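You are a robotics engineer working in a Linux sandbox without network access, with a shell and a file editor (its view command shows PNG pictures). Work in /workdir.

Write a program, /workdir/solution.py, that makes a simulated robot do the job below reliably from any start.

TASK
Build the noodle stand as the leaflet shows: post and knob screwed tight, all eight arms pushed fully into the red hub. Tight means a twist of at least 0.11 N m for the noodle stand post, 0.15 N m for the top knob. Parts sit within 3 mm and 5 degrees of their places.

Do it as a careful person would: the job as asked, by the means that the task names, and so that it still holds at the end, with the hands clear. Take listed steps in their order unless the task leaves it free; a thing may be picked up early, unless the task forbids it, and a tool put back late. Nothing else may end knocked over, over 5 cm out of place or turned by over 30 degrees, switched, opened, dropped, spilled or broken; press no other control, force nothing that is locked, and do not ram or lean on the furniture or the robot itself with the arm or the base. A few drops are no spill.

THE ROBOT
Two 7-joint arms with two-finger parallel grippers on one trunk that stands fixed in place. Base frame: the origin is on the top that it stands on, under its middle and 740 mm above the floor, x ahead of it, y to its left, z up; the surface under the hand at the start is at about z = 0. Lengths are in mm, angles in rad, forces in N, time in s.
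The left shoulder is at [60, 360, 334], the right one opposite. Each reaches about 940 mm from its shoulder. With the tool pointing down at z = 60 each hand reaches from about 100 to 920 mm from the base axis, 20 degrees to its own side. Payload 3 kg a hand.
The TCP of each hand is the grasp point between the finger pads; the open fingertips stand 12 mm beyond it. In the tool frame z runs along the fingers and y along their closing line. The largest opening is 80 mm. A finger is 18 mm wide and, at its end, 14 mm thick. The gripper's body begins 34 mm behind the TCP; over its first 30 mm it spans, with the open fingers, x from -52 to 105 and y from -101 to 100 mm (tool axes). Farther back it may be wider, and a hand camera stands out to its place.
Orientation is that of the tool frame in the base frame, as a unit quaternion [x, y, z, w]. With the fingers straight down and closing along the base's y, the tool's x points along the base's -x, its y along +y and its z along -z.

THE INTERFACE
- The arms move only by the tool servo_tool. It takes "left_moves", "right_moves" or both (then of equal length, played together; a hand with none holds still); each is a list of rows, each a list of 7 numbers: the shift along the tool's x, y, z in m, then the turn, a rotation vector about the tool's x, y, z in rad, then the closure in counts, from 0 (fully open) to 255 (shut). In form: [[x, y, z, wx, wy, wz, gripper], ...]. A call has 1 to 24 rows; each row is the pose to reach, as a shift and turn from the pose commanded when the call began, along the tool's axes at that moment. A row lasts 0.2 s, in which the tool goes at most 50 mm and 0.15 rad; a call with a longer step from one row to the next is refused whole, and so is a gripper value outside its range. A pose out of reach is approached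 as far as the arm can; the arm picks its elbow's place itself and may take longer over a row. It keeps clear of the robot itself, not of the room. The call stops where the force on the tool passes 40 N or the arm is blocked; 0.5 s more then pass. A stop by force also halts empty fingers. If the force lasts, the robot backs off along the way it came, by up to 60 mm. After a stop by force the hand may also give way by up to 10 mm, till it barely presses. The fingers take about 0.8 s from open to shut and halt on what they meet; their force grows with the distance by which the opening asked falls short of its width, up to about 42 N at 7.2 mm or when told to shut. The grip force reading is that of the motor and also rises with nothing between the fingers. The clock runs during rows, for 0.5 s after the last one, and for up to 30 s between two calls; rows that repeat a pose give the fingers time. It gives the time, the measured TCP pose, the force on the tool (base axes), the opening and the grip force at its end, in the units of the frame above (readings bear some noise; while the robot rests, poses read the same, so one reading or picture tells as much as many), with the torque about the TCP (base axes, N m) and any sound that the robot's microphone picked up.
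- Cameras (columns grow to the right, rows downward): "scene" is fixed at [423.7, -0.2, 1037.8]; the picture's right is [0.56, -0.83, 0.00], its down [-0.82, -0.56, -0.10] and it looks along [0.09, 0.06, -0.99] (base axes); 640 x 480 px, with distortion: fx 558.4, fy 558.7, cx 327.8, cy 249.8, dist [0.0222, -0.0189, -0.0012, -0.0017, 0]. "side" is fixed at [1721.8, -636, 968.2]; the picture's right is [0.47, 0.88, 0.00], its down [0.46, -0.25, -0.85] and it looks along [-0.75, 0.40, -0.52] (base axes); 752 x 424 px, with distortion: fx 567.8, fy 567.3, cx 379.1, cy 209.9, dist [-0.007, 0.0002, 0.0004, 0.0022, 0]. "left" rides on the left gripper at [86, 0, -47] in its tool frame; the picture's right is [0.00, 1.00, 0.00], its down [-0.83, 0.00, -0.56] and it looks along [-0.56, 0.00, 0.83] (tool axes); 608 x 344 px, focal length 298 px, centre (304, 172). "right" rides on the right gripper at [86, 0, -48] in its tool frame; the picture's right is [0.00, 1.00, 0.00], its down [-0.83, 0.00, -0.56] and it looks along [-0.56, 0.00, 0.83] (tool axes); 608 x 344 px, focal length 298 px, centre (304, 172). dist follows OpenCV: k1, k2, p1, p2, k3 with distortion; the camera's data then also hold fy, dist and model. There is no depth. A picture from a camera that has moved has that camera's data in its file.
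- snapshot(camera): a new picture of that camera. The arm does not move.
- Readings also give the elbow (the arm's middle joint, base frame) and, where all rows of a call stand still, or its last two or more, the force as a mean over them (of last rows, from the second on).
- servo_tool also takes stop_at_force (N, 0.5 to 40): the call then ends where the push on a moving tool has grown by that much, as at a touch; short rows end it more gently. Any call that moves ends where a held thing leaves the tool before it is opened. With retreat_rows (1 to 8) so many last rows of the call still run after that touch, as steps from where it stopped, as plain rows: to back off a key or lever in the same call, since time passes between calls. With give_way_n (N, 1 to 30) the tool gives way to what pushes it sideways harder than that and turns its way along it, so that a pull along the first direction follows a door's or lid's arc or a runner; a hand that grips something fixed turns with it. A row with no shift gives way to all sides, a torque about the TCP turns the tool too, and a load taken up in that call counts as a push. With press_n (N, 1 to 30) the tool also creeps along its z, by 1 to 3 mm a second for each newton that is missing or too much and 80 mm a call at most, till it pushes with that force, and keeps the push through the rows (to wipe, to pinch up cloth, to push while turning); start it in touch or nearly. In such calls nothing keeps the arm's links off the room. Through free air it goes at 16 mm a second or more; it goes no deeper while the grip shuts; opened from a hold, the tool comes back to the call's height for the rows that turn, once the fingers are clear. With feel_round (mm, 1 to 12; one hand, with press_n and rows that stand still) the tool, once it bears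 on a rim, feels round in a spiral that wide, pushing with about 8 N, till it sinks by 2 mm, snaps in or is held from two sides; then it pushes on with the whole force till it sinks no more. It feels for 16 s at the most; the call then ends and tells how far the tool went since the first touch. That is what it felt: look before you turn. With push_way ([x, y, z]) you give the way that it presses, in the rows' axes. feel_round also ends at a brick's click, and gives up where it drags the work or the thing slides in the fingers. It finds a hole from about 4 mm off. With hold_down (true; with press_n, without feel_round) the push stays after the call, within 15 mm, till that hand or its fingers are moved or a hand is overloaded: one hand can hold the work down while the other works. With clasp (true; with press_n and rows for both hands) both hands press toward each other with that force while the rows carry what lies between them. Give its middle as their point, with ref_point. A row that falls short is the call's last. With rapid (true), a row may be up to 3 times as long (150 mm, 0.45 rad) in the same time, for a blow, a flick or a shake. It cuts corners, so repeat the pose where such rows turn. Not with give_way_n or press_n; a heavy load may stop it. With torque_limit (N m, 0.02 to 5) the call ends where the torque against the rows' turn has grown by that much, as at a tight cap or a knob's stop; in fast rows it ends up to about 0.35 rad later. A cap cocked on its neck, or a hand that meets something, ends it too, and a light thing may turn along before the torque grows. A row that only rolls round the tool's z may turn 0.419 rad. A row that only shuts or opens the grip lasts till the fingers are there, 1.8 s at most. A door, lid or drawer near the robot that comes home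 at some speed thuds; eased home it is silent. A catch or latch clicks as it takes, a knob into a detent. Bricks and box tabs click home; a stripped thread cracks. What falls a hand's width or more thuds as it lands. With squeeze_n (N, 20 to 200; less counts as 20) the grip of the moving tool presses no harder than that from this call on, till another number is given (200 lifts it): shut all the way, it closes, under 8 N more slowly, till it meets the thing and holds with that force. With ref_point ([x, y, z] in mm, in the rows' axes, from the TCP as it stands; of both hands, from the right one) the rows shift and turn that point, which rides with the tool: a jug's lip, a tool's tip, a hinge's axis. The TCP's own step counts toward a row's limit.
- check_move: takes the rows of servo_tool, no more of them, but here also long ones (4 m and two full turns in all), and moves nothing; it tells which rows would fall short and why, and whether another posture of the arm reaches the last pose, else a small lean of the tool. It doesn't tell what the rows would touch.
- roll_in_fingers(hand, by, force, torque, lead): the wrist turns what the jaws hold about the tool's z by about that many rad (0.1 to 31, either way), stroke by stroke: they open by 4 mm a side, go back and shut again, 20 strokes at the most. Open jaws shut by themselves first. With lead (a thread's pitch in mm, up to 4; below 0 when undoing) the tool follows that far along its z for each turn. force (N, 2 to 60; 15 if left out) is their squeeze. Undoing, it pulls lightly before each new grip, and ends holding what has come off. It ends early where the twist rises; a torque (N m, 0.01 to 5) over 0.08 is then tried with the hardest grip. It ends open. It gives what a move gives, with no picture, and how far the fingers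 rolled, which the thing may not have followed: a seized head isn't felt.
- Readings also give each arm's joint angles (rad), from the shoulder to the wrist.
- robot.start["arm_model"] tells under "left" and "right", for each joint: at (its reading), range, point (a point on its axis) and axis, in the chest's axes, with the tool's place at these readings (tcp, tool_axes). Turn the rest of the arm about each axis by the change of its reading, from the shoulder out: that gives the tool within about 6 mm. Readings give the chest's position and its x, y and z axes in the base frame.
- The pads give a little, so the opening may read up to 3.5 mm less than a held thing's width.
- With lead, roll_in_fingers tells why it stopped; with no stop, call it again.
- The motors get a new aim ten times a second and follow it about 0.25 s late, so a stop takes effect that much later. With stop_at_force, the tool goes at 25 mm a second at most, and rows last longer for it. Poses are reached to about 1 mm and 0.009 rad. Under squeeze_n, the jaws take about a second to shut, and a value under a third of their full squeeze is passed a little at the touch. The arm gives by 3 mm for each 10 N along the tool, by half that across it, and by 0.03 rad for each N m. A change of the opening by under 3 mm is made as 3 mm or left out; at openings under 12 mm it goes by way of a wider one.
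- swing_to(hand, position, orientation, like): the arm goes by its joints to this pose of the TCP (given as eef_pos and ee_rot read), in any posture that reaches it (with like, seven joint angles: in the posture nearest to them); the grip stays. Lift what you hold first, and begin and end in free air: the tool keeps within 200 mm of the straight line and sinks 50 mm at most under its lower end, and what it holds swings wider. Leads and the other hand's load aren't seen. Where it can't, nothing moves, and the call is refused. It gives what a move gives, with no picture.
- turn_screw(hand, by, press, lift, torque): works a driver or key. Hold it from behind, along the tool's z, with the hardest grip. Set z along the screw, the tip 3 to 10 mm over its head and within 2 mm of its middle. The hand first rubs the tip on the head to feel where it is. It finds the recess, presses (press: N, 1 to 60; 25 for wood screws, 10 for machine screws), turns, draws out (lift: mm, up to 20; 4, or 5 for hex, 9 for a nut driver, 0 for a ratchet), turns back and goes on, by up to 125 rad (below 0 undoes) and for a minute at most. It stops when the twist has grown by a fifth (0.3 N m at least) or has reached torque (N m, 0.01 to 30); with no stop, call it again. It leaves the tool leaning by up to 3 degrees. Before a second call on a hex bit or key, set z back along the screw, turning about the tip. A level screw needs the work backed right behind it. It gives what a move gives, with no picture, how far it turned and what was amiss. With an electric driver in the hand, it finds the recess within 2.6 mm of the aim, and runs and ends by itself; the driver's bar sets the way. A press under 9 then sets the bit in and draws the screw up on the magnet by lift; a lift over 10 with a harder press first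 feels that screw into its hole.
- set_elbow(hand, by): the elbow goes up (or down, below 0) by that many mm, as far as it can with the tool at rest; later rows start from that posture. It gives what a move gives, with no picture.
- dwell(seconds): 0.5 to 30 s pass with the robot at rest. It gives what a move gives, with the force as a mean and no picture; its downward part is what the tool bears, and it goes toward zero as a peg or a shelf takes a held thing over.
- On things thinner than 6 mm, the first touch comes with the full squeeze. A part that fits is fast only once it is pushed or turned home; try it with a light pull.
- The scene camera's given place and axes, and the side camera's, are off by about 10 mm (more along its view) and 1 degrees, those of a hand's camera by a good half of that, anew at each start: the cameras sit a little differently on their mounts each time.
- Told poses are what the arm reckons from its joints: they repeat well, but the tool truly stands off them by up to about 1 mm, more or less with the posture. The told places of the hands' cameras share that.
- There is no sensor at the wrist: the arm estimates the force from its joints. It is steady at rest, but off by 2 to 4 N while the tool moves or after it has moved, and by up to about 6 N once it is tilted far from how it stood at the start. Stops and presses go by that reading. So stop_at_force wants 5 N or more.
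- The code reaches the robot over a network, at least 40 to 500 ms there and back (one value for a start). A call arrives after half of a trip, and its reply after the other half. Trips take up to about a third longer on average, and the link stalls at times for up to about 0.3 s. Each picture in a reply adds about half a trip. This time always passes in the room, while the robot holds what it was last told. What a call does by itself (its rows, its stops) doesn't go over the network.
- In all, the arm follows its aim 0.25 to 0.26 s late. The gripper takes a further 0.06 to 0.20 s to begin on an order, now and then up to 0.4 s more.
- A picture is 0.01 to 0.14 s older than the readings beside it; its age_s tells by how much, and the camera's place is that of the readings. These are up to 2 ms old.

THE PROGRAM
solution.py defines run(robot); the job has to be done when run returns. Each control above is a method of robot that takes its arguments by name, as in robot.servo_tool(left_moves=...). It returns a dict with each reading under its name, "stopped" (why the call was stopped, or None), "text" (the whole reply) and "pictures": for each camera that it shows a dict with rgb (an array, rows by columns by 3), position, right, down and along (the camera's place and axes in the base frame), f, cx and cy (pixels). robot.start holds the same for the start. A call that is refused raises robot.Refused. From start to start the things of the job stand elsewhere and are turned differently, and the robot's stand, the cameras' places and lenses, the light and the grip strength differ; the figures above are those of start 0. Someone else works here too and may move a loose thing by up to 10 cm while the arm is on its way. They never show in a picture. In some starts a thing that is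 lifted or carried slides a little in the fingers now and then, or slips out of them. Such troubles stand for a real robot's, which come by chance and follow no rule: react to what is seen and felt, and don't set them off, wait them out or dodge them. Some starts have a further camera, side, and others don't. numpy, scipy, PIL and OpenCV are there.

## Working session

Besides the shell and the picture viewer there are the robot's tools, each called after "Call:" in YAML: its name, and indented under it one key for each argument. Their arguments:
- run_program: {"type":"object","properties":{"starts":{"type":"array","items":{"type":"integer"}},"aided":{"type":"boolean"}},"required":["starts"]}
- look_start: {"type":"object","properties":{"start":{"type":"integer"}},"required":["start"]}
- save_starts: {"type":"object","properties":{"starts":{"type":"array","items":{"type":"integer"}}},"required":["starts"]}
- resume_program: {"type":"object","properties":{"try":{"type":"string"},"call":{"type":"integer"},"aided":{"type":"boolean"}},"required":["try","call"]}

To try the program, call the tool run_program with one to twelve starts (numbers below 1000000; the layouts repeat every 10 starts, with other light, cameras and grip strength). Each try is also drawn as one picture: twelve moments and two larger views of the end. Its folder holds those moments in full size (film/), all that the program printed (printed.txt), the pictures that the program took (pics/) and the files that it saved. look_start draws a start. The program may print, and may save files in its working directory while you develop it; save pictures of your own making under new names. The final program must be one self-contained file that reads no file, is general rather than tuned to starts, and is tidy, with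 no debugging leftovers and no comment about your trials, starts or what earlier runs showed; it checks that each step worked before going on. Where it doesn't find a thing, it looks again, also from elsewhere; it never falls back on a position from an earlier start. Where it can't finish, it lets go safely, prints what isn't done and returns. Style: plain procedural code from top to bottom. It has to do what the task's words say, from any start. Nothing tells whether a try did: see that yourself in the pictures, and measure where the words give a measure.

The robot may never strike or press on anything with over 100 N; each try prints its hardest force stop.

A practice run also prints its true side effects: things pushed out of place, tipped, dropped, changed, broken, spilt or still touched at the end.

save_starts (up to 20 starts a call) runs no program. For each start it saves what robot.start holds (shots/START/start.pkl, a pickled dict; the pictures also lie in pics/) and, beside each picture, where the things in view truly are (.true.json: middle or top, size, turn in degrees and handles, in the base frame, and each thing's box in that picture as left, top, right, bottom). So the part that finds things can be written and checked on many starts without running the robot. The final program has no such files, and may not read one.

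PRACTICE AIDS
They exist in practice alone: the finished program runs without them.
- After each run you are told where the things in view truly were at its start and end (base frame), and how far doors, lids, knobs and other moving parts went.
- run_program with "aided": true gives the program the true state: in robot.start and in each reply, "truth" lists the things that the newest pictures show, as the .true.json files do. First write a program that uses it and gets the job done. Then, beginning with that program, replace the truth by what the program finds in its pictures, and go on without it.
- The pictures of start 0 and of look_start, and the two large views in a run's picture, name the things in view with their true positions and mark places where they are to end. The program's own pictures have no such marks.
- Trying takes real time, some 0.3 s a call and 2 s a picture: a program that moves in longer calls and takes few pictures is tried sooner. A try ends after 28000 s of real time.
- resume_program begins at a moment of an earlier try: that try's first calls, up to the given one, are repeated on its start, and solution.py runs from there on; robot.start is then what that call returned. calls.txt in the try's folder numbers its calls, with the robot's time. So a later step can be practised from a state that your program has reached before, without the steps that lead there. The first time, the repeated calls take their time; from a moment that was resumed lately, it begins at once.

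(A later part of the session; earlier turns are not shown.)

```bash
cd /workdir && ls && wc -l src/*.py && cat build.py && cat src/a_base.py src/b_vision.py
```

```text
__pycache__
build.py
c1.py
ctx.sh
edit.py
exp
ik.py
lg.sh
lib0.py
lib1.py
m1.py
m2.py
m3.py
m4.py
mont.py
off.py
pics
res.sh
runs
shots
sm.sh
solution.py
src
src_bak1
src_bak2
src_bak3
src_bak4
start0
t1.py
t10.py
t11.py
t12.py
t13.py
t14.py
t15.py
t16.py
t2.py
t3.py
t4.py
t5.py
t6.py
t7.py
t8.py
t9.py
tab.py
tw.sh
v
vis0.py
x4.npy
  113 src/a_base.py
  244 src/b_vision.py
  256 src/c_motion.py
  322 src/d_pick.py
  129 src/dev.py
  244 src/e_post.py
  262 src/f_arms.py
   92 src/g_main.py
 1662 total
"""build.py dev EXPFILE | final"""
import sys,glob,re
parts=sorted(glob.glob('/workdir/src/[a-z]_*.py'))
text='\n'.join(open(f).read().rstrip('\n')+'\n' for f in parts)
if sys.argv[1]=='dev':
    text+=open('/workdir/src/dev.py').read()+'\n\n'+open(sys.argv[2]).read()
else:
    text=''.join(l for l in text.splitlines(True) if not re.match(r'\s*(dbg|truth|checkpoint|inserted)\(',l))
open('/workdir/solution.py','w').write(text)
compile(text,'solution.py','exec'); print(len(text.splitlines()),'lines')
"""Builds the noodle stand in the leaflet's order: post, hub, knob, a cross of four arms, the other four.

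Lengths are in mm and angles in rad. A pose is a place p and a matrix R whose columns are its axes.
A part is a pose with a kind; its z axis points to the stud (post), the head (knob) or the tenon (arm).
"""
import math
from types import SimpleNamespace

import cv2
import numpy as np
from scipy.ndimage import gaussian_filter1d, map_coordinates
from scipy.spatial.transform import Rotation

UP = np.array([0.0, 0.0, 1.0])
HANDS = ("left", "right")
OTHER = {"left": "right", "right": "left"}
SIDE = {"left": 1, "right": -1}
DEG = math.pi / 180

# Measures of the parts.
BOARD_TOP, BOSS_TOP, FOOT_STUD_TOP = 9.0, 26.0, 40.0
POST_HALF, POST_STUD = 80.0, 40.0
HUB_HALF, HUB_FACE = 13.0, 29.0
KNOB_HALF = 19.0
ARM_HALF, TENON = 84.0, 18.0
POST_TOP = BOSS_TOP + 2 * POST_HALF
HUB_MIDDLE = POST_TOP + HUB_HALF
KNOB_MIDDLE = HUB_MIDDLE + HUB_HALF + KNOB_HALF
KNOB_HEAD = KNOB_MIDDLE + 6
SEAT = HUB_FACE - TENON
TIGHT = {"post": 0.11, "knob": 0.15}

# Measures of the hand.
CAMERA_IN_TOOL = np.array([86.0, 0.0, -47.0])
CAMERA_LEAN = 34.2 * DEG
PALM = 34.0
CLEAR_Z = 320.0
SHOULDER = {hand: np.array([60.0, 360.0 * SIDE[hand], 334.0]) for hand in HANDS}
MEETING = np.array([450.0, 0.0, 390.0])
STILL = (0, 0, 0, 0, 0, 0)

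# The robot, its last readings and what has been found out about it and about the table.
bot = SimpleNamespace()


class Setback(Exception):
    """A step did not work out and may be tried again."""


# ---------------------------------------------------------------- geometry

def unit(v):
    return np.asarray(v, float) / np.linalg.norm(v)


def wrap(angle, period=2 * math.pi):
    return (angle + period / 2) % period - period / 2


def toward(azimuth):
    return np.array([math.cos(azimuth), math.sin(azimuth), 0.0])


def azimuth_of(v):
    return math.atan2(v[1], v[0])


def flat(v):
    return np.array([v[0], v[1], 0.0])


def turn_by(rotvec):
    return Rotation.from_rotvec(rotvec).as_matrix()


def turn_of(R):
    return Rotation.from_matrix(R).as_rotvec()


def turn_between(a, b):
    """The shortest rotation vector that takes the unit vector a to b."""
    axis = np.cross(a, b)
    sine = np.linalg.norm(axis)
    return axis * math.atan2(sine, a @ b) / max(sine, 1e-9)


def axes(z, x):
    """Axes with the given z, and x as near to the given one as may be."""
    z = unit(z)
    x = unit(x - z * (x @ z))
    return np.column_stack([x, np.cross(z, x), z])


def pointing_down(azimuth):
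    """The tool's axes with the fingers down and the camera's side toward the azimuth."""
    return axes(-UP, toward(azimuth))


def make_part(kind, p, R):
    return SimpleNamespace(kind=kind, p=np.array(p, float), R=R, score=0.0)


def point_on(part, height):
    return part.p + part.R[:, 2] * height


def in_frame(part, p, R):
    return make_part(part.kind, R.T @ (part.p - p), R.T @ part.R)


def from_frame(part, p, R):
    return make_part(part.kind, p + R @ part.p, R @ part.R)


# ---------------------------------------------------------------- seeing

def rings(*profile, count=48, start=0.0):
    """Corner points of a convex body of revolution, from (height, radius) pairs."""
    angle = start + np.arange(count) * 2 * math.pi / count
    return np.vstack([np.column_stack([r * np.cos(angle), r * np.sin(angle), np.full(count, float(h))])
                      for h, r in profile])


HUB_CORNER = HUB_FACE / math.cos(math.pi / 8)
SHAPES = {
    "foot": [rings((3, 83), (4.5, 85), (13.6, 85), (18, 80), (21, 60), count=96)],
    "post": [rings((-80, 11.5), (-78.5, 13), (78.7, 13), (80, 11.7))],
    "hub": [rings((-13, HUB_CORNER), (13, HUB_CORNER), count=8, start=math.pi / 8)],
    "knob": [rings((-19, 11), (-3, 11)), rings((-3, 11), (0, 14.5), (2, 16), (10, 16), (13, 15.2), (19, 8.5))],
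    "arm": [rings((-84, 3.5), (-80, 6), (66, 6), count=24), rings((66, 4), (82.5, 4), (84, 2.7), count=24)],
}
# The stand is known by foot and post, later by its crown: the hub's outline and that of its top face.
SHAPES["stand"] = SHAPES["foot"] + [SHAPES["post"][0] + (BOSS_TOP + POST_HALF) * UP]
SHAPES["crown"] = SHAPES["hub"] + [SHAPES["hub"][0][8:]]
# Least and greatest length and width of a part's patch, laid on the table.
PATCH_SIZES = {"foot": (145, 215, 140, 195), "post": (135, 200, 19, 42), "hub": (46, 100, 26, 80),
               "knob": (24, 70, 22, 46), "arm": (130, 200, 6, 19)}


def make_view(picture):
    """A picture with its colours measured against the grey of the table, and its camera."""
    rgb = picture["rgb"].astype(np.float32)
    some = cv2.blur(rgb, (5, 5))[::4, ::4].reshape(-1, 3) + 1e-3
    red, green, blue = some.T
    grey = (green > 90) & (green < 225) & (abs(red / green - 0.98) < 0.11) & (abs(blue / green - 0.94) < 0.13)
    if grey.sum() > 200:
        rgb *= 180 / np.median(some[grey], axis=0)
    red, green, blue = cv2.split(rgb)
    R = np.column_stack([picture["right"], picture["down"], picture["along"]])
    return SimpleNamespace(p=np.array(picture["position"], float), R=turn_by(turn_of(R)), f=picture["f"],
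                           centre=np.array([picture["cx"], picture["cy"]]) - 0.5, rgb=rgb, hidden=[],
                           wood=green - blue + 0.15 * (red - green), red=red - 1.25 * green + 0.25 * blue)


def remounted(view, mount):
    """The view with its camera shifted (mount[:3]) and turned (mount[3:]) along its own axes."""
    return SimpleNamespace(**{**vars(view), "p": view.p + view.R @ mount[:3], "R": view.R @ turn_by(mount[3:])})


def project(view, points):
    local = (points - view.p) @ view.R
    return local[..., :2] / np.maximum(local[..., 2:], 5.0) * view.f + view.centre


def on_level(view, pixels, z):
    rays = np.column_stack([(pixels - view.centre) / view.f, np.ones(len(pixels))]) @ view.R.T
    return view.p + rays * ((z - view.p[2]) / np.minimum(rays[:, 2:], -1e-3))


def sample(image, pixels):
    return map_coordinates(image, [pixels[..., 1], pixels[..., 0]], order=1, mode="nearest")


def hull_of(pixels):
    """The convex hull of pixels: its corners' numbers, its corners and its sides' outward normals."""
    index = cv2.convexHull(pixels.astype(np.float32), returnPoints=False)[:, 0]
    corners = pixels[index]
    sides = np.roll(corners, -1, axis=0) - corners
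    normals = np.column_stack([sides[:, 1], -sides[:, 0]]) / (np.linalg.norm(sides, axis=1, keepdims=True) + 1e-9)
    return index, corners, normals


def outside(pixels, hull, margin):
    _, corners, normals = hull
    return (pixels @ normals.T - np.sum(corners * normals, axis=1)).max(axis=1) > margin


def hulls_of(part, view):
    return [hull_of(project(view, piece @ part.R.T + part.p)) for piece in SHAPES[part.kind]]


def covered(view, *parts):
    """The view without what lies before or behind the parts."""
    return SimpleNamespace(**{**vars(view), "hidden": view.hidden + [h for p in parts for h in hulls_of(p, view)]})


def outline(part, view):
    """Points on the part's outline that the view should show, their normals, and what share they are of it."""
    hulls = hulls_of(part, view)
    points, normals, total = [], [], 0
    for piece, hull in zip(SHAPES[part.kind], hulls):
        index, corners, normal = hull
        lengths = np.linalg.norm(np.roll(corners, -1, axis=0) - corners, axis=1)
        ends = np.cumsum(lengths)
        along = np.arange(0.5, ends[-1], max(2.5, ends[-1] / 600))
        side = np.searchsorted(ends, along)
        share = (1 - (ends[side] - along) / lengths[side])[:, None]
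        world = piece[index] @ part.R.T + part.p
        depth = np.maximum((world - view.p) @ view.R[:, 2], 5.0)[:, None]
        a, b = (1 - share) / depth[side], share / np.roll(depth, -1, axis=0)[side]
        point = (a * world[side] + b * np.roll(world, -1, axis=0)[side]) / (a + b)
        pixels = project(view, point)
        keep = np.ones(len(point), bool)
        for other in hulls:
            if other is not hull and part.kind != "crown":
                keep &= outside(pixels, other, 1.0)
        total += keep.sum()
        keep &= np.all((pixels > 3) & (pixels < np.array(view.wood.shape[::-1]) - 4), axis=1)
        for other in view.hidden:
            keep &= outside(pixels, other, 3.0)
        points.append(point[keep])
        normals.append(normal[side][keep])
    points = np.vstack(points)
    return points, np.vstack(normals), len(points) / max(total, 1)


def find_edges(part, view, reach):
    """Seeks the part's edge across its outline, up to reach pixels away.

    Gives the outline's points, the pixels by which the edge lies farther out, how that changes
    when a point moves, how clear each edge is (0 to 1) and the share of the outline in view.
    """
    points, normals, shown = outline(part, view)
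    steps = np.arange(-reach - 1.5, reach + 1.51, 0.25)
    lines = project(view, points)[:, None] + normals[:, None] * steps[None, :, None]
    colour = view.red if part.kind in ("hub", "crown") else view.wood
    fall = -4 * gaussian_filter1d(sample(colour, lines), 3, axis=1, order=1)
    peaks = (fall[:, 1:-1] >= fall[:, :-2]) & (fall[:, 1:-1] > fall[:, 2:])
    merit = np.where(peaks, fall[:, 1:-1] * np.exp(-(steps[1:-1] / reach) ** 2), -1.0)
    row, best = np.arange(len(points)), merit.argmax(axis=1) + 1
    before, top, after = fall[row, best - 1], fall[row, best], fall[row, best + 1]
    miss = steps[best] + 0.125 * np.clip((before - after) / np.minimum(before - 2 * top + after, -1e-6), -1, 1)
    clear = np.clip((top - 1.5) / 3.5, 0, 1) * (merit[row, best - 1] > 0)
    local = (points - view.p) @ view.R
    inward = -np.sum(normals * local[:, :2], axis=1) / local[:, 2]
    slope = (np.column_stack([normals, inward]) * view.f / local[:, 2:]) @ view.R.T
    return points, miss, slope, clear, shown


def edge_weights(miss, clear, reach):
    return clear / (1 + (miss / max(0.4, reach / 3)) ** 2)


def match(part, view):
    """The share of the part's visible outline that lies on an edge, and the share that is visible."""
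    _, miss, _, clear, shown = find_edges(part, view, 2.5)
    return (float(np.mean(clear * np.exp(-(miss / 1.2) ** 2))) if len(miss) > 8 else 0.0), shown


def fit(part, views, shift=(15, 15, 15), turn=(0.2, 0.2, 0.2), reaches=(9, 6, 4, 3, 2, 2)):
    """Moves the part till its outline lies on the edges in all views.

    shift and turn tell how far off the given pose may be, along and about the base's axes.
    """
    stiffness = np.diag(4 / (np.concatenate([shift, turn]) + 1e-5) ** 2)
    moved, fitted = np.zeros(6), make_part(part.kind, part.p, part.R)
    for reach in reaches:
        normal, pull = stiffness.copy(), -stiffness @ moved
        for view in views:
            points, miss, slope, clear, _ = find_edges(fitted, view, reach)
            J = np.hstack([slope, np.cross(points - fitted.p, slope)])
            weighted = J.T * edge_weights(miss, clear, reach)
            normal += weighted @ J
            pull += weighted @ miss
        moved += np.linalg.solve(normal, pull)
        fitted = make_part(part.kind, part.p + moved[:3], turn_by(moved[3:]) @ part.R)
    fitted.score = min(match(fitted, view)[0] for view in views)
    return fitted


# How far a fit may turn a part: about the vertical only, or not at all.
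LEVEL, FIXED = (0, 0, 0.3), (0, 0, 0)


def patches(view, kind):
    """Middles and long directions of the patches that have about the part's colour and size."""
    colour = cv2.GaussianBlur(view.red if kind == "hub" else view.wood, (0, 0), 0.7)
    shortest, longest, narrowest, widest = PATCH_SIZES[kind]
    found = []
    for level in (36, 48) if kind == "hub" else (29, 23, 36, 44):
        mask = colour > level
        if kind == "hub":
            mask &= view.wood < 0.45 * view.red
        for contour in cv2.findContours(mask.astype(np.uint8), cv2.RETR_LIST, cv2.CHAIN_APPROX_NONE)[0]:
            if len(contour) < 20:
                continue
            rim = on_level(view, contour[:, 0].astype(float), 24.0)[:, :2].astype(np.float32)
            (x, y), (length, width), angle = cv2.minAreaRect(rim)
            if length < width:
                length, width, angle = width, length, angle + 90
            middle = np.array([x, y, 0.0])
            if (shortest < length < longest and narrowest < width < widest
                    and cv2.contourArea(rim) > 0.55 * length * width
                    and all(np.linalg.norm(middle - other) > 8 for other, _ in found)):
                found.append((middle, angle * DEG))
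    return found


def brass_is_at_bottom(post, view):
    """Brass is far less blue than wood."""
    facing = axes(post.R[:, 2], view.p - post.p)
    band = np.array([(13 * math.cos(a), 13 * math.sin(a), h) for a in np.linspace(-0.9, 0.9, 9) for h in (69, 73, 77)])
    blueness = []
    for end in (-1, 1):
        pixels = project(view, (band * (1, 1, end)) @ facing.T + post.p)
        blueness.append(np.median(sample(view.rgb[..., 2], pixels) / (sample(view.rgb[..., 1], pixels) + 1)))
    return blueness[0] < blueness[1]


def best_pose(kind, middle, direction, views):
    """Tries the ways in which a part may rest on the patch of the first view and gives the one that fits best."""
    def at(z):
        return on_level(views[0], project(views[0], middle + 24 * UP)[None], z)[0]

    def lying(azimuth):
        return axes(toward(azimuth), UP)

    if kind == "foot":
        guesses = [(make_part(kind, at(11) - 11 * UP, np.eye(3)), FIXED)]
    elif kind in ("arm", "post"):
        guesses = [(make_part(kind, at(24), lying(direction + a)), (0.05, 0.05, 0.1)) for a in (0, math.pi)]
    elif kind == "hub":
        guesses = [(make_part(kind, at(20), axes(UP, toward(a * DEG))), LEVEL) for a in (0, 15, 30)]
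        guesses += [(make_part(kind, at(33), lying(direction + a * DEG)), LEVEL) for a in range(0, 180, 30)]
    else:
        guesses = [(make_part(kind, at(24), axes(z, toward(0))), FIXED) for z in (UP, -UP)]
        guesses += [(make_part(kind, at(20), lying(a * DEG)), (0.1, 0.1, 0.3)) for a in range(0, 360, 45)]
    fits = []
    for guess, turn in guesses:
        first = fit(guess, views[:1], (15, 15, 3), turn, (12, 8, 5, 3))
        fits.append(fit(first, views, (20, 20, 20), turn, (12, 9, 6, 4, 3, 2, 2)))
    part = max(fits, key=lambda one: one.score)
    if kind == "post" and not brass_is_at_bottom(part, views[0]):
        part.R = part.R * (1, -1, -1)
    return part


def detect(kind, views, least_score=0.55):
    """All parts of a kind that rest on the table or on low things and show in all views."""
    found = []
    for middle, direction in patches(views[0], kind):
        part = best_pose(kind, middle, direction, views)
        if part.score > least_score and -25 < part.p[2] < 70:
            found.append(part)
    found.sort(key=lambda part: -part.score)
    return [part for n, part in enumerate(found) if all(np.linalg.norm(part.p - q.p) > 9 for q in found[:n])]
```

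```bash
cd /workdir && cat src/c_motion.py src/d_pick.py
```

```text
# ---------------------------------------------------------------- moving

def note_pose(hand):
    R = Rotation.from_quat(bot.reading[hand + "_ee_rot"]).as_matrix()
    bot.told[hand] = np.array(bot.reading[hand + "_eef_pos"]), R


def pose(hand):
    p, R = bot.told[hand]
    return p + bot.shift[hand], R


def aim(hand):
    """The pose last commanded, from which the next rows count."""
    p, R = bot.aim[hand]
    return p + bot.shift[hand], R


def opening(hand):
    return bot.reading[hand + "_gripper_width"]


def play(hand, rows, **options):
    """Runs rows of shifts (mm) and turns along the tool's axes and tells why they stopped, if they did.

    The commanded pose is not told. It is reckoned from the rows and drawn toward the readings, which scatter.
    """
    p, R = bot.aim[hand]
    p, R = p + R @ rows[-1][:3], R @ turn_by(rows[-1][3:])
    moves = [[float(v) for v in (*np.divide(row[:3], 1000), *row[3:])] + [bot.closure[hand]] for row in rows]
    bot.reading = bot.robot.servo_tool(**{hand + "_moves": moves}, **options)
    note_pose(hand)
    shift, turn = bot.told[hand][0] - p, turn_of(R.T @ bot.told[hand][1])
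    lost = bot.reading["stopped"] or "press_n" in options or np.linalg.norm(shift) + 100 * np.linalg.norm(turn) > 4
    gain = 1.0 if lost else 0.3 if np.any(rows[-1]) else 0.0
    bot.aim[hand] = p + gain * shift, R @ turn_by(gain * turn)
    return bot.reading["stopped"]


def set_opening(hand, width):
    """Takes effect with the hand's next rows."""
    bot.closure[hand] = round(255 * (1 - min(width, 80) / 80))


def grip(hand, width):
    set_opening(hand, width)
    play(hand, [STILL])


def outward(hand, p):
    """The azimuth from the hand's shoulder to a place."""
    return azimuth_of(p - SHOULDER[hand])


def shoulder_distance(hand, p):
    return np.linalg.norm(flat(p - SHOULDER[hand]))


def wrist_middle(hand, p):
    """The azimuth of the camera's side at which the wrist can roll equally far both ways."""
    return outward(hand, p) + 135 * DEG * SIDE[hand]


def lean_and_roll(hand, p, R):
    lean = turn_between(-UP, R[:, 2])
    middle = wrist_middle(hand, p)
    return lean, middle + wrap(azimuth_of((turn_by(-lean) @ R)[:, 0]) - middle)


def roll_left(hand, way):
    """How far the wrist can still roll clockwise (way 1) or back (way -1)."""
    low, high = bot.robot.start["arm_model"][hand]["range"][6]
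    angle = bot.reading[hand + "_joint angles"][6]
    return (angle - low if way * SIDE[hand] > 0 else high - angle) - 0.2


def travel(hand, p, R, step=45, **options):
    """Moves in a line, rolling the way that the wrist can, and tells why it stopped, if it did."""
    for _ in range(5):
        p0, R0 = aim(hand)
        (lean0, roll0), (lean1, roll1) = lean_and_roll(hand, p0, R0), lean_and_roll(hand, p, R)
        turn = np.linalg.norm(lean1 - lean0) + abs(roll1 - roll0)
        count = max(1, math.ceil(np.linalg.norm(p - p0) / step), math.ceil(turn / 0.125))
        rows = []
        for share in np.arange(1, min(count, 24) + 1) / count:
            turned = turn_by(lean0 + (lean1 - lean0) * share) @ pointing_down(roll0 + (roll1 - roll0) * share)
            rows.append((*(R0.T @ (p - p0) * share), *turn_of(R0.T @ turned)))
        stopped = play(hand, rows, **options)
        if stopped or count <= 24:
            break
    return stopped


def miss_of(hand, p, R):
    """How far the tool is from a pose, with a turn counted at 100 mm from the TCP."""
    p0, R0 = pose(hand)
    return np.linalg.norm(p - p0) + 100 * np.linalg.norm(turn_of(R0.T @ R))


def move(hand, p, R=None, within=8.0, step=45):
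    R = aim(hand)[1] if R is None else R
    for _ in range(2):
        stopped = travel(hand, p, R, step)
        if stopped:
            raise Setback(f"the {hand} hand was stopped: {stopped}")
        if miss_of(hand, p, R) < within:
            return
        if "out of reach" in bot.reading["text"]:
            break
    raise Setback(f"the {hand} hand does not reach {np.round(p)}")


def can_reach(hand, p, R):
    p0, R0 = aim(hand)
    row = [float(v) for v in (*(R0.T @ (p - p0) / 1000), *turn_of(R0.T @ R))] + [bot.closure[hand]]
    return "fall short" not in bot.robot.check_move(**{hand + "_moves": [row]})["text"]


def swing(hand, p, R):
    """Goes by the joints, which takes out the twist that the arm gathers in straight moves."""
    roll = lean_and_roll(hand, p, R)[1] - wrist_middle(hand, p)
    reach = (shoulder_distance(hand, p) - 420) / 380
    bend = 1.1 - 1.8 * max(0.0, R[:, 2] @ toward(outward(hand, p)))
    like = [-SIDE[hand] * outward(hand, p), reach - 0.25, 0, 2.35 - 1.3 * reach, 0, bend, SIDE[hand] * roll - 0.785]
    told = p - bot.shift[hand]
    try:
        bot.reading = bot.robot.swing_to(hand=hand, position=told.tolist(), like=like,
                                         orientation=Rotation.from_matrix(R).as_quat().tolist())
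    except bot.robot.Refused:
        dbg("swing refused", hand, p, str(sys.exc_info()[1]))
        move(hand, p, R, within=25)
        return
    note_pose(hand)
    bot.aim[hand] = bot.told[hand]
    if miss_of(hand, p, R) > 25:
        raise Setback(f"the {hand} hand does not reach {np.round(p)}")


def rise(hand, z):
    p = aim(hand)[0]
    if p[2] < z - 3:
        too_far = max(0, shoulder_distance(hand, p) - 765)
        move(hand, flat(p) + z * UP - too_far * toward(outward(hand, p)), within=25)


def go_over(hand, p, R, z=CLEAR_Z):
    """Moves to a pose by way of a height at which nothing stands."""
    rise(hand, z)
    swing(hand, flat(p) + max(z, p[2]) * UP, R)
    if p[2] < z:
        move(hand, p, R)


def park(hand):
    place = np.array([430.0, 560.0 * SIDE[hand], CLEAR_Z])
    if np.linalg.norm(pose(hand)[0] - place) > 20:
        go_over(hand, place, pointing_down(SIDE[hand] * 90 * DEG))


def tool_pose_for(held, p, R):
    """The tool's pose that puts a held part at the given pose."""
    turned = R @ held.R.T
    return p - turned @ held.p, turned


# ---------------------------------------------------------------- looking

def finger_hulls(hand, view):
    p, R = pose(hand)
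    inner = opening(hand) / 2 + 0.5
    finger = np.array([(x, y, z) for x in (-1, 1) for y, z in ((0, 12), (14, 12), (0, -20), (24, -20))], float)
    finger = finger * (10, 1, 1) + (0, inner, 0)
    return [hull_of(project(view, (finger * (1, side, 1)) @ R.T + p)) for side in (-1, 1)]


def look(hand):
    view = make_view(bot.robot.snapshot(camera=hand)["pictures"][hand])
    bot.told[hand] = tool_pose_for(bot.camera[hand], view.p, view.R)
    view.p += bot.shift[hand]
    view = remounted(view, bot.mount[hand])
    view.hidden = finger_hulls(hand, view)
    return view


def look_from(hand, p, R):
    """A view from the pose, or from as near to it as the arm gets."""
    if miss_of(hand, p, R) > 8 and travel(hand, p, R):
        raise Setback(f"the {hand} hand was stopped: {bot.reading['stopped']}")
    return look(hand)


def look_pose(point, azimuth, elevation, distance):
    """The tool's pose whose camera faces the point from that azimuth, elevation and distance."""
    def downward(angle):
        return -toward(azimuth) * math.cos(angle) - UP * math.sin(angle)

    R = axes(downward(elevation + CAMERA_LEAN), toward(azimuth))
    return point - downward(elevation) * distance - R @ CAMERA_IN_TOOL, R


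def own_side(hand):
    """The azimuth from the foot to the hand's board."""
    return bot.front + SIDE[hand] * 90 * DEG


def mount_and_foot(views, foot):
    """Fits the camera's place on the hand, and the foot's on the table, to all views at once."""
    stiffness = np.diag(1 / np.array([10, 10, 10, 0.02, 0.02, 0.02, 30, 30, 2.0]) ** 2)
    moved = np.zeros(9)
    for reach in (30, 24, 18, 12, 9, 6, 4, 3, 2, 2, 2):
        normal, pull = stiffness.copy(), -stiffness @ moved
        for view in views:
            view = remounted(view, moved[:6])
            points, miss, slope, clear, _ = find_edges(make_part("foot", foot.p + moved[6:], foot.R), view, reach)
            J = np.hstack([-slope @ view.R, -np.cross(points - view.p, slope) @ view.R, slope])
            weighted = J.T * edge_weights(miss, clear, reach)
            normal += weighted @ J
            pull += weighted @ miss
        moved += np.linalg.solve(normal, pull)
    foot = make_part("foot", foot.p + moved[6:], foot.R)
    foot.score = min(match(foot, remounted(view, moved[:6]))[0] for view in views)
    return moved[:6], foot


def calibrate(hand, foot):
    """Finds how the hand's camera truly sits, from views all round the foot; gives the foot's place."""
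    bot.mount[hand], views = np.zeros(6), []
    for turn, elevation, distance, aside in ((0, 58, 270, 0), (70, 66, 260, 60), (0, 76, 230, -50),
                                             (-25, 34, 220, 50), (-80, 62, 240, -60), (-50, 56, 170, 0)):
        azimuth = own_side(hand) + SIDE[hand] * turn * DEG
        p, R = look_pose(foot.p + 10 * UP + aside * toward(azimuth + 90 * DEG), azimuth, elevation * DEG, distance)
        if not views:
            go_over(hand, p, R)
        views.append(look_from(hand, p, R))
        if len(views) == 1:
            foot = nearest(detect("foot", views, 0.4), foot.p, 200)
            foot = make_part("foot", on_level(views[0], project(views[0], foot.p[None]), 0)[0], foot.R)
    bot.mount[hand], foot = mount_and_foot(views, foot)
    dbg("calibrate", hand, bot.mount[hand][:3], bot.mount[hand][3:] / DEG, foot)
    if foot.score < 0.6:
        raise Setback("the views of the foot do not agree")
    return foot


def nearest(parts, p, within):
    parts = [part for part in parts if np.linalg.norm(flat(part.p - p)) < within]
    if not parts:
        raise Setback(f"nothing like the part is seen near {np.round(p[:2])}")
    return min(parts, key=lambda part: np.linalg.norm(flat(part.p - p)))


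def room_view():
    for hand in HANDS:
        park(hand)
    return make_view(bot.robot.snapshot(camera="scene")["pictures"]["scene"])

# ---------------------------------------------------------------- finding parts

def foot_in(view):
    feet = detect("foot", [view])
    if not feet:
        raise Setback("the foot is not seen")
    return on_level(view, project(view, feet[0].p[None]), 0)[0]


def survey():
    """Finds the foot and the way the boards face, and sets all cameras right by the foot."""
    view = room_view()
    foot = make_part("foot", foot_in(view), np.eye(3))
    arms = detect("arm", [view])
    bot.front = wrap(np.angle(sum(np.exp(2j * azimuth_of(arm.R[:, 2])) for arm in arms)) / 2 + 90 * DEG, math.pi)
    if bot.home is None:
        bot.home = foot.p
    for hand in HANDS:
        bot.shift[hand] = np.zeros(3)
        seen = calibrate(hand, foot)
        if hand == "left":
            foot.p = flat(seen.p)
        elif np.linalg.norm(seen.p - foot.p) > 6:
            raise Setback("the hands do not agree on the foot's place")
        bot.shift[hand] = foot.p - seen.p
        park(hand)
    view = room_view()
    bot.room_shift = foot.p - foot_in(view)
    bot.stand, bot.home = foot, bot.home + bot.room_shift
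    note_hints(view)
    dbg("survey", bot.front / DEG, bot.stand, bot.shift, bot.room_shift, bot.home)


def note_hints(view):
    """Notes where the room's camera shows things like the parts; far behind the foot there are only prints."""
    for kind in ("post", "hub", "knob", "arm"):
        places = [on_level(view, project(view, part.p[None]), 24)[0] + bot.room_shift
                  for part in detect(kind, [view], 0.45)]
        bot.hints[kind] = [p for p in places if (p - bot.home) @ toward(bot.front) > -260]


def hand_for(p):
    return "left" if (p - bot.stand.p) @ toward(own_side("left")) > 0 else "right"


def is_doubtful(p):
    """Whether what seems a part may be a print on the leaflet or a piece of the stand."""
    return (p - bot.home) @ toward(bot.front) < -195 or np.linalg.norm(flat(p - bot.stand.p)) < 95


def urgency(p):
    """Orders places: doubtful ones last, tight spots first, then hand by hand from the stand outward."""
    hand = hand_for(p)
    return is_doubtful(p), cramp(hand, p) == 0, SIDE[hand], np.linalg.norm(flat(p - bot.stand.p))


def look_round(hand, p):
    """Two views of a place from a safe height."""
    views = []
    for turn in (-30, 30):
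        turn += 8 * bot.variation + (45 if shoulder_distance(hand, p) < 520 else 135)
        place = look_pose(p, outward(hand, p) + SIDE[hand] * turn * DEG, 58 * DEG, 360)
        if not views:
            go_over(hand, *place)
        views.append(look_from(hand, *place))
    return views


def likely_places(kind):
    """Where to look for a part: where it was seen, where the room's camera shows it now, then all round the stand."""
    for anew in (False, True):
        if anew:
            note_hints(room_view())
        bot.hints[kind].sort(key=urgency)
        while bot.hints[kind] and (anew or not is_doubtful(bot.hints[kind][0])):
            yield bot.hints[kind].pop(0)
    for ahead, aside in ((0, 240), (0, -240), (130, 60), (130, -60), (-130, 100), (-130, -100), (0, 420), (0, -420)):
        yield flat(bot.stand.p) + ahead * toward(bot.front) + aside * toward(own_side("left")) + 20 * UP


def seek(kind):
    """Finds a loose part of the kind; gives the hand for it, the part and the views that show it."""
    for p in likely_places(kind):
        hand = hand_for(p)
        park(OTHER[hand])
        views = look_round(hand, p)
        parts = detect(kind, views) or detect(kind, views[::-1])
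        dbg("seek", p, parts)
        if parts:
            part = min(parts, key=lambda one: np.linalg.norm(one.p - p))
            return hand_for(part.p), part, views
    raise Setback(f"no loose {kind} is to be seen")


# ---------------------------------------------------------------- taking parts

def is_lying(part):
    return abs(part.R[2, 2]) < 0.7


def cramp(hand, p):
    """How far the tool has to lean toward the shoulder at a place that lies too near it."""
    return max(0.0, 320 - shoulder_distance(hand, p)) / 3.8 * DEG


def grip_pose(hand, part):
    """The tool's pose that takes the part from above, and the opening for it."""
    axis = part.R[:, 2]
    if part.kind in ("arm", "post"):
        along, width = (-36, 28) if part.kind == "arm" else (0, 46)
        if part.kind == "arm" and cramp(hand, point_on(part, along)) > 0:
            along = 28
        p, R = point_on(part, along), axes(axis * axis[2] - UP, -axis)
        ground = 0.0 if p[2] < (10.5 if part.kind == "arm" else 17.5) else BOARD_TOP
        p[2] = max(p[2], ground + 14.5 + 9 * math.sin(cramp(hand, p)))
    else:
        side = outward(hand, part.p) + math.pi if cramp(hand, part.p) > 0 else bot.front
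        if part.kind == "hub":
            p, width = part.p + 3 * UP, 76
            side += wrap(azimuth_of(part.R[:, 0]) - side, 45 * DEG)
        else:
            p, width = part.p + (7 if axis[2] > 0 else 16) * UP, 54
        R = pointing_down(side)
    lean = cramp(hand, p) * np.sign(-R[:, 0] @ toward(outward(hand, p)))
    return p, R @ turn_by((0, lean, 0)), width


def refit(part, views):
    turn = (0.1, 0.1, 0.1) if is_lying(part) else LEVEL if part.kind == "hub" else FIXED
    return fit(part, views, (8, 8, 8), turn, (9, 6, 4, 3, 2, 2))


def take(hand, part, views):
    """Comes down on a part, checking its place on the way, grips it and lifts it off."""
    for height in (120, 45):
        p, R, width = grip_pose(hand, part)
        set_opening(hand, width)
        if height > 100:
            go_over(hand, p + height * UP, R)
        move(hand, p + height * UP, R)
        views = views[-2:] + [look(hand)]
        part = refit(part, views)
        dbg("take", height, part)
        if part.score < 0.5:
            raise Setback(f"the {part.kind} is no longer where it was")
    p, R, width = grip_pose(hand, part)
    move(hand, p + 24 * UP, R)
    if travel(hand, p, R, stop_at_force=7) and pose(hand)[0][2] > p[2] + 5:
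        raise Setback(f"something lies in the way beside the {part.kind}")
    move(hand, pose(hand)[0] + UP if bot.reading["stopped"] else p, R)
    close_on(hand, part)
    rise(hand, 70)
    see_held(hand)


GRIP_WIDTHS = {"foot": (3, 14), "post": (22, 28), "hub": (54, 60), "knob": (18, 34), "arm": (7.5, 13.5)}


def has_grip(hand, kind):
    least, most = GRIP_WIDTHS[kind]
    return bot.closure[hand] == 255 and least < opening(hand) < most


def check_grip(hand, kind):
    if not has_grip(hand, kind):
        raise Setback(f"the {hand} hand does not hold the {kind}")


def close_on(hand, part):
    """Shuts the fingers, which draw the part to their middle, and notes its pose in the tool's axes."""
    grip(hand, 0)
    check_grip(hand, part.kind)
    held = in_frame(part, *pose(hand))
    held.p[1] -= point_on(held, -held.p @ held.R[:, 2])[1]
    if part.kind == "arm":
        held.p[1], held.R = 0.0, axes(held.R[:, 2] * (1, 0, 1), held.R[:, 0])
    bot.held[hand] = held


def let_go(hand, width):
    grip(hand, width)
    bot.held[hand] = None


def carried(hand):
    """The held part in the base frame."""
    return from_frame(bot.held[hand], *pose(hand))


def in_tool_axes(view, hand):
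    p, R = pose(hand)
    return SimpleNamespace(**{**vars(view), "p": R.T @ (view.p - p), "R": R.T @ view.R})


def held_pose(hand, views, sideways):
    """Measures how a part now lies in the fingers: it may have slid along the pads or tipped between them."""
    held, best = bot.held[hand], None
    check_grip(hand, held.kind)
    for tip in (0, 4, -4, 8, -8, 13, -13):
        guess = from_frame(held, np.zeros(3), turn_by((0, tip * DEG, 0)))
        seen = fit(guess, views, (4, sideways, 4), (0.02, 0.1, 0.02), (14, 10, 7, 5, 3, 2, 2))
        best = seen if best is None or seen.score > best.score + 0.03 else best
        if best.score > 0.7:
            break
    dbg("held", held, "->", best, in_truth(hand))
    return best


def fit_held(hand, views, sideways):
    held = held_pose(hand, views, sideways)
    if held.score < 0.4:
        raise Setback(f"the {held.kind} is not seen in the {hand} hand")
    bot.held[hand] = held


def see_held(hand):
    fit_held(hand, [in_tool_axes(look(hand), hand)], 1)


def carry_pose(hand, p, way, R):
    """The tool's pose, leaned from R no more than need be, with the held part at p and its z along the way."""
    held = bot.held[hand]
    return tool_pose_for(held, p, turn_by(turn_between(R @ held.R[:, 2], way)) @ R @ held.R)


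# ---------------------------------------------------------------- from hand to hand

def withdraw(hand, width, distance=70):
    let_go(hand, width)
    p, R = pose(hand)
    move(hand, p - distance * R[:, 2], within=25)


def see_offered(taker):
    part = fit(carried(OTHER[taker]), [look(taker)], (3, 3, 3), (0.03, 0.03, 0.03))
    dbg("offered", carried(OTHER[taker]), "->", part)
    truth(part.kind)
    check_grip(OTHER[taker], part.kind)
    if part.score < 0.3:
        raise Setback(f"the {part.kind} is not seen between the hands")
    return part


def pass_post(giver):
    """Stands the post upright in the air and takes it by its top with the other hand, the stud against the palm."""
    taker = OTHER[giver]
    middle = bot.stand.p + 30 * toward(own_side(giver)) + 190 * UP
    level = axes(toward(own_side(taker)), -UP)
    rise(giver, 150)
    move(giver, *carry_pose(giver, middle, UP, level))
    see_held(giver)
    move(giver, *carry_pose(giver, middle, UP, level))
    R = pointing_down(own_side(taker))
    set_opening(taker, 50)
    go_over(taker, point_on(carried(giver), POST_HALF + POST_STUD + 30), R, 340)
    post = see_offered(taker)
    R = axes(-post.R[:, 2], R[:, 0])
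    top = point_on(post, POST_HALF + POST_STUD - PALM)
    move(taker, top + 8 * post.R[:, 2], R)
    travel(taker, top - 4 * post.R[:, 2], R, step=1.5, stop_at_force=5)
    close_on(taker, post)
    bot.held[taker].p[2] = POST_HALF + POST_STUD - PALM
    withdraw(giver, 60, 90)
    park(giver)


def pass_across(giver):
    """Passes a part between hands that face each other: an arm goes by its butt end, a knob by its head."""
    taker = OTHER[giver]
    way, ahead = np.array([0.0, SIDE[giver], 0.0]), toward(0)
    park(taker)
    rise(giver, CLEAR_Z)
    swing(giver, MEETING + 100 * way, pointing_down(0))
    move(giver, MEETING, axes(-way, ahead))
    see_held(giver)

    def grip_on(part):
        axis = part.R[:, 2]
        if part.kind == "knob":
            return point_on(part, 8), axes(-axis, -UP)
        return point_on(part, -38), axes(way - axis * (axis @ way), -axis)

    set_opening(taker, 56)
    p, R = grip_on(carried(giver))
    swing(taker, p - 200 * way, pointing_down(0 if bot.held[giver].kind == "arm" else azimuth_of(-way)))
    move(taker, p - 50 * R[:, 2], R)
    part = see_offered(taker)
    p, R = grip_on(part)
    move(taker, p - 25 * R[:, 2], R)
    move(taker, p, R, within=3, step=10)
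    close_on(taker, part)
    withdraw(giver, 56)
    for hand in (giver, taker):
        move(hand, MEETING + 200 * SIDE[hand] * toward(90 * DEG), pointing_down(0), within=25)
    park(giver)
    swing(taker, MEETING + 300 * SIDE[taker] * toward(90 * DEG), pointing_down(SIDE[taker] * 90 * DEG))
    see_held(taker)


def is_ready(held):
    """Whether a part lies in the fingers so that it can be mounted."""
    if held.kind == "arm":
        return held.p[0] < -20 and held.R[0, 2] < -0.9
    return held.kind == "hub" or held.R[2, 2] < -0.6


def fetch(kind):
    """Gets a part of the kind into a hand, gripped so that it can be mounted, and gives that hand."""
    hand = next((hand for hand in HANDS if bot.held[hand]), None)
    if hand is None:
        hand, part, views = seek(kind)
        park(OTHER[hand])
        make_room(hand, part)
        take(hand, part, views)
    if is_ready(bot.held[hand]):
        return hand
    if kind == "post":
        pass_post(hand)
    else:
        pass_across(hand)
    return OTHER[hand]
```

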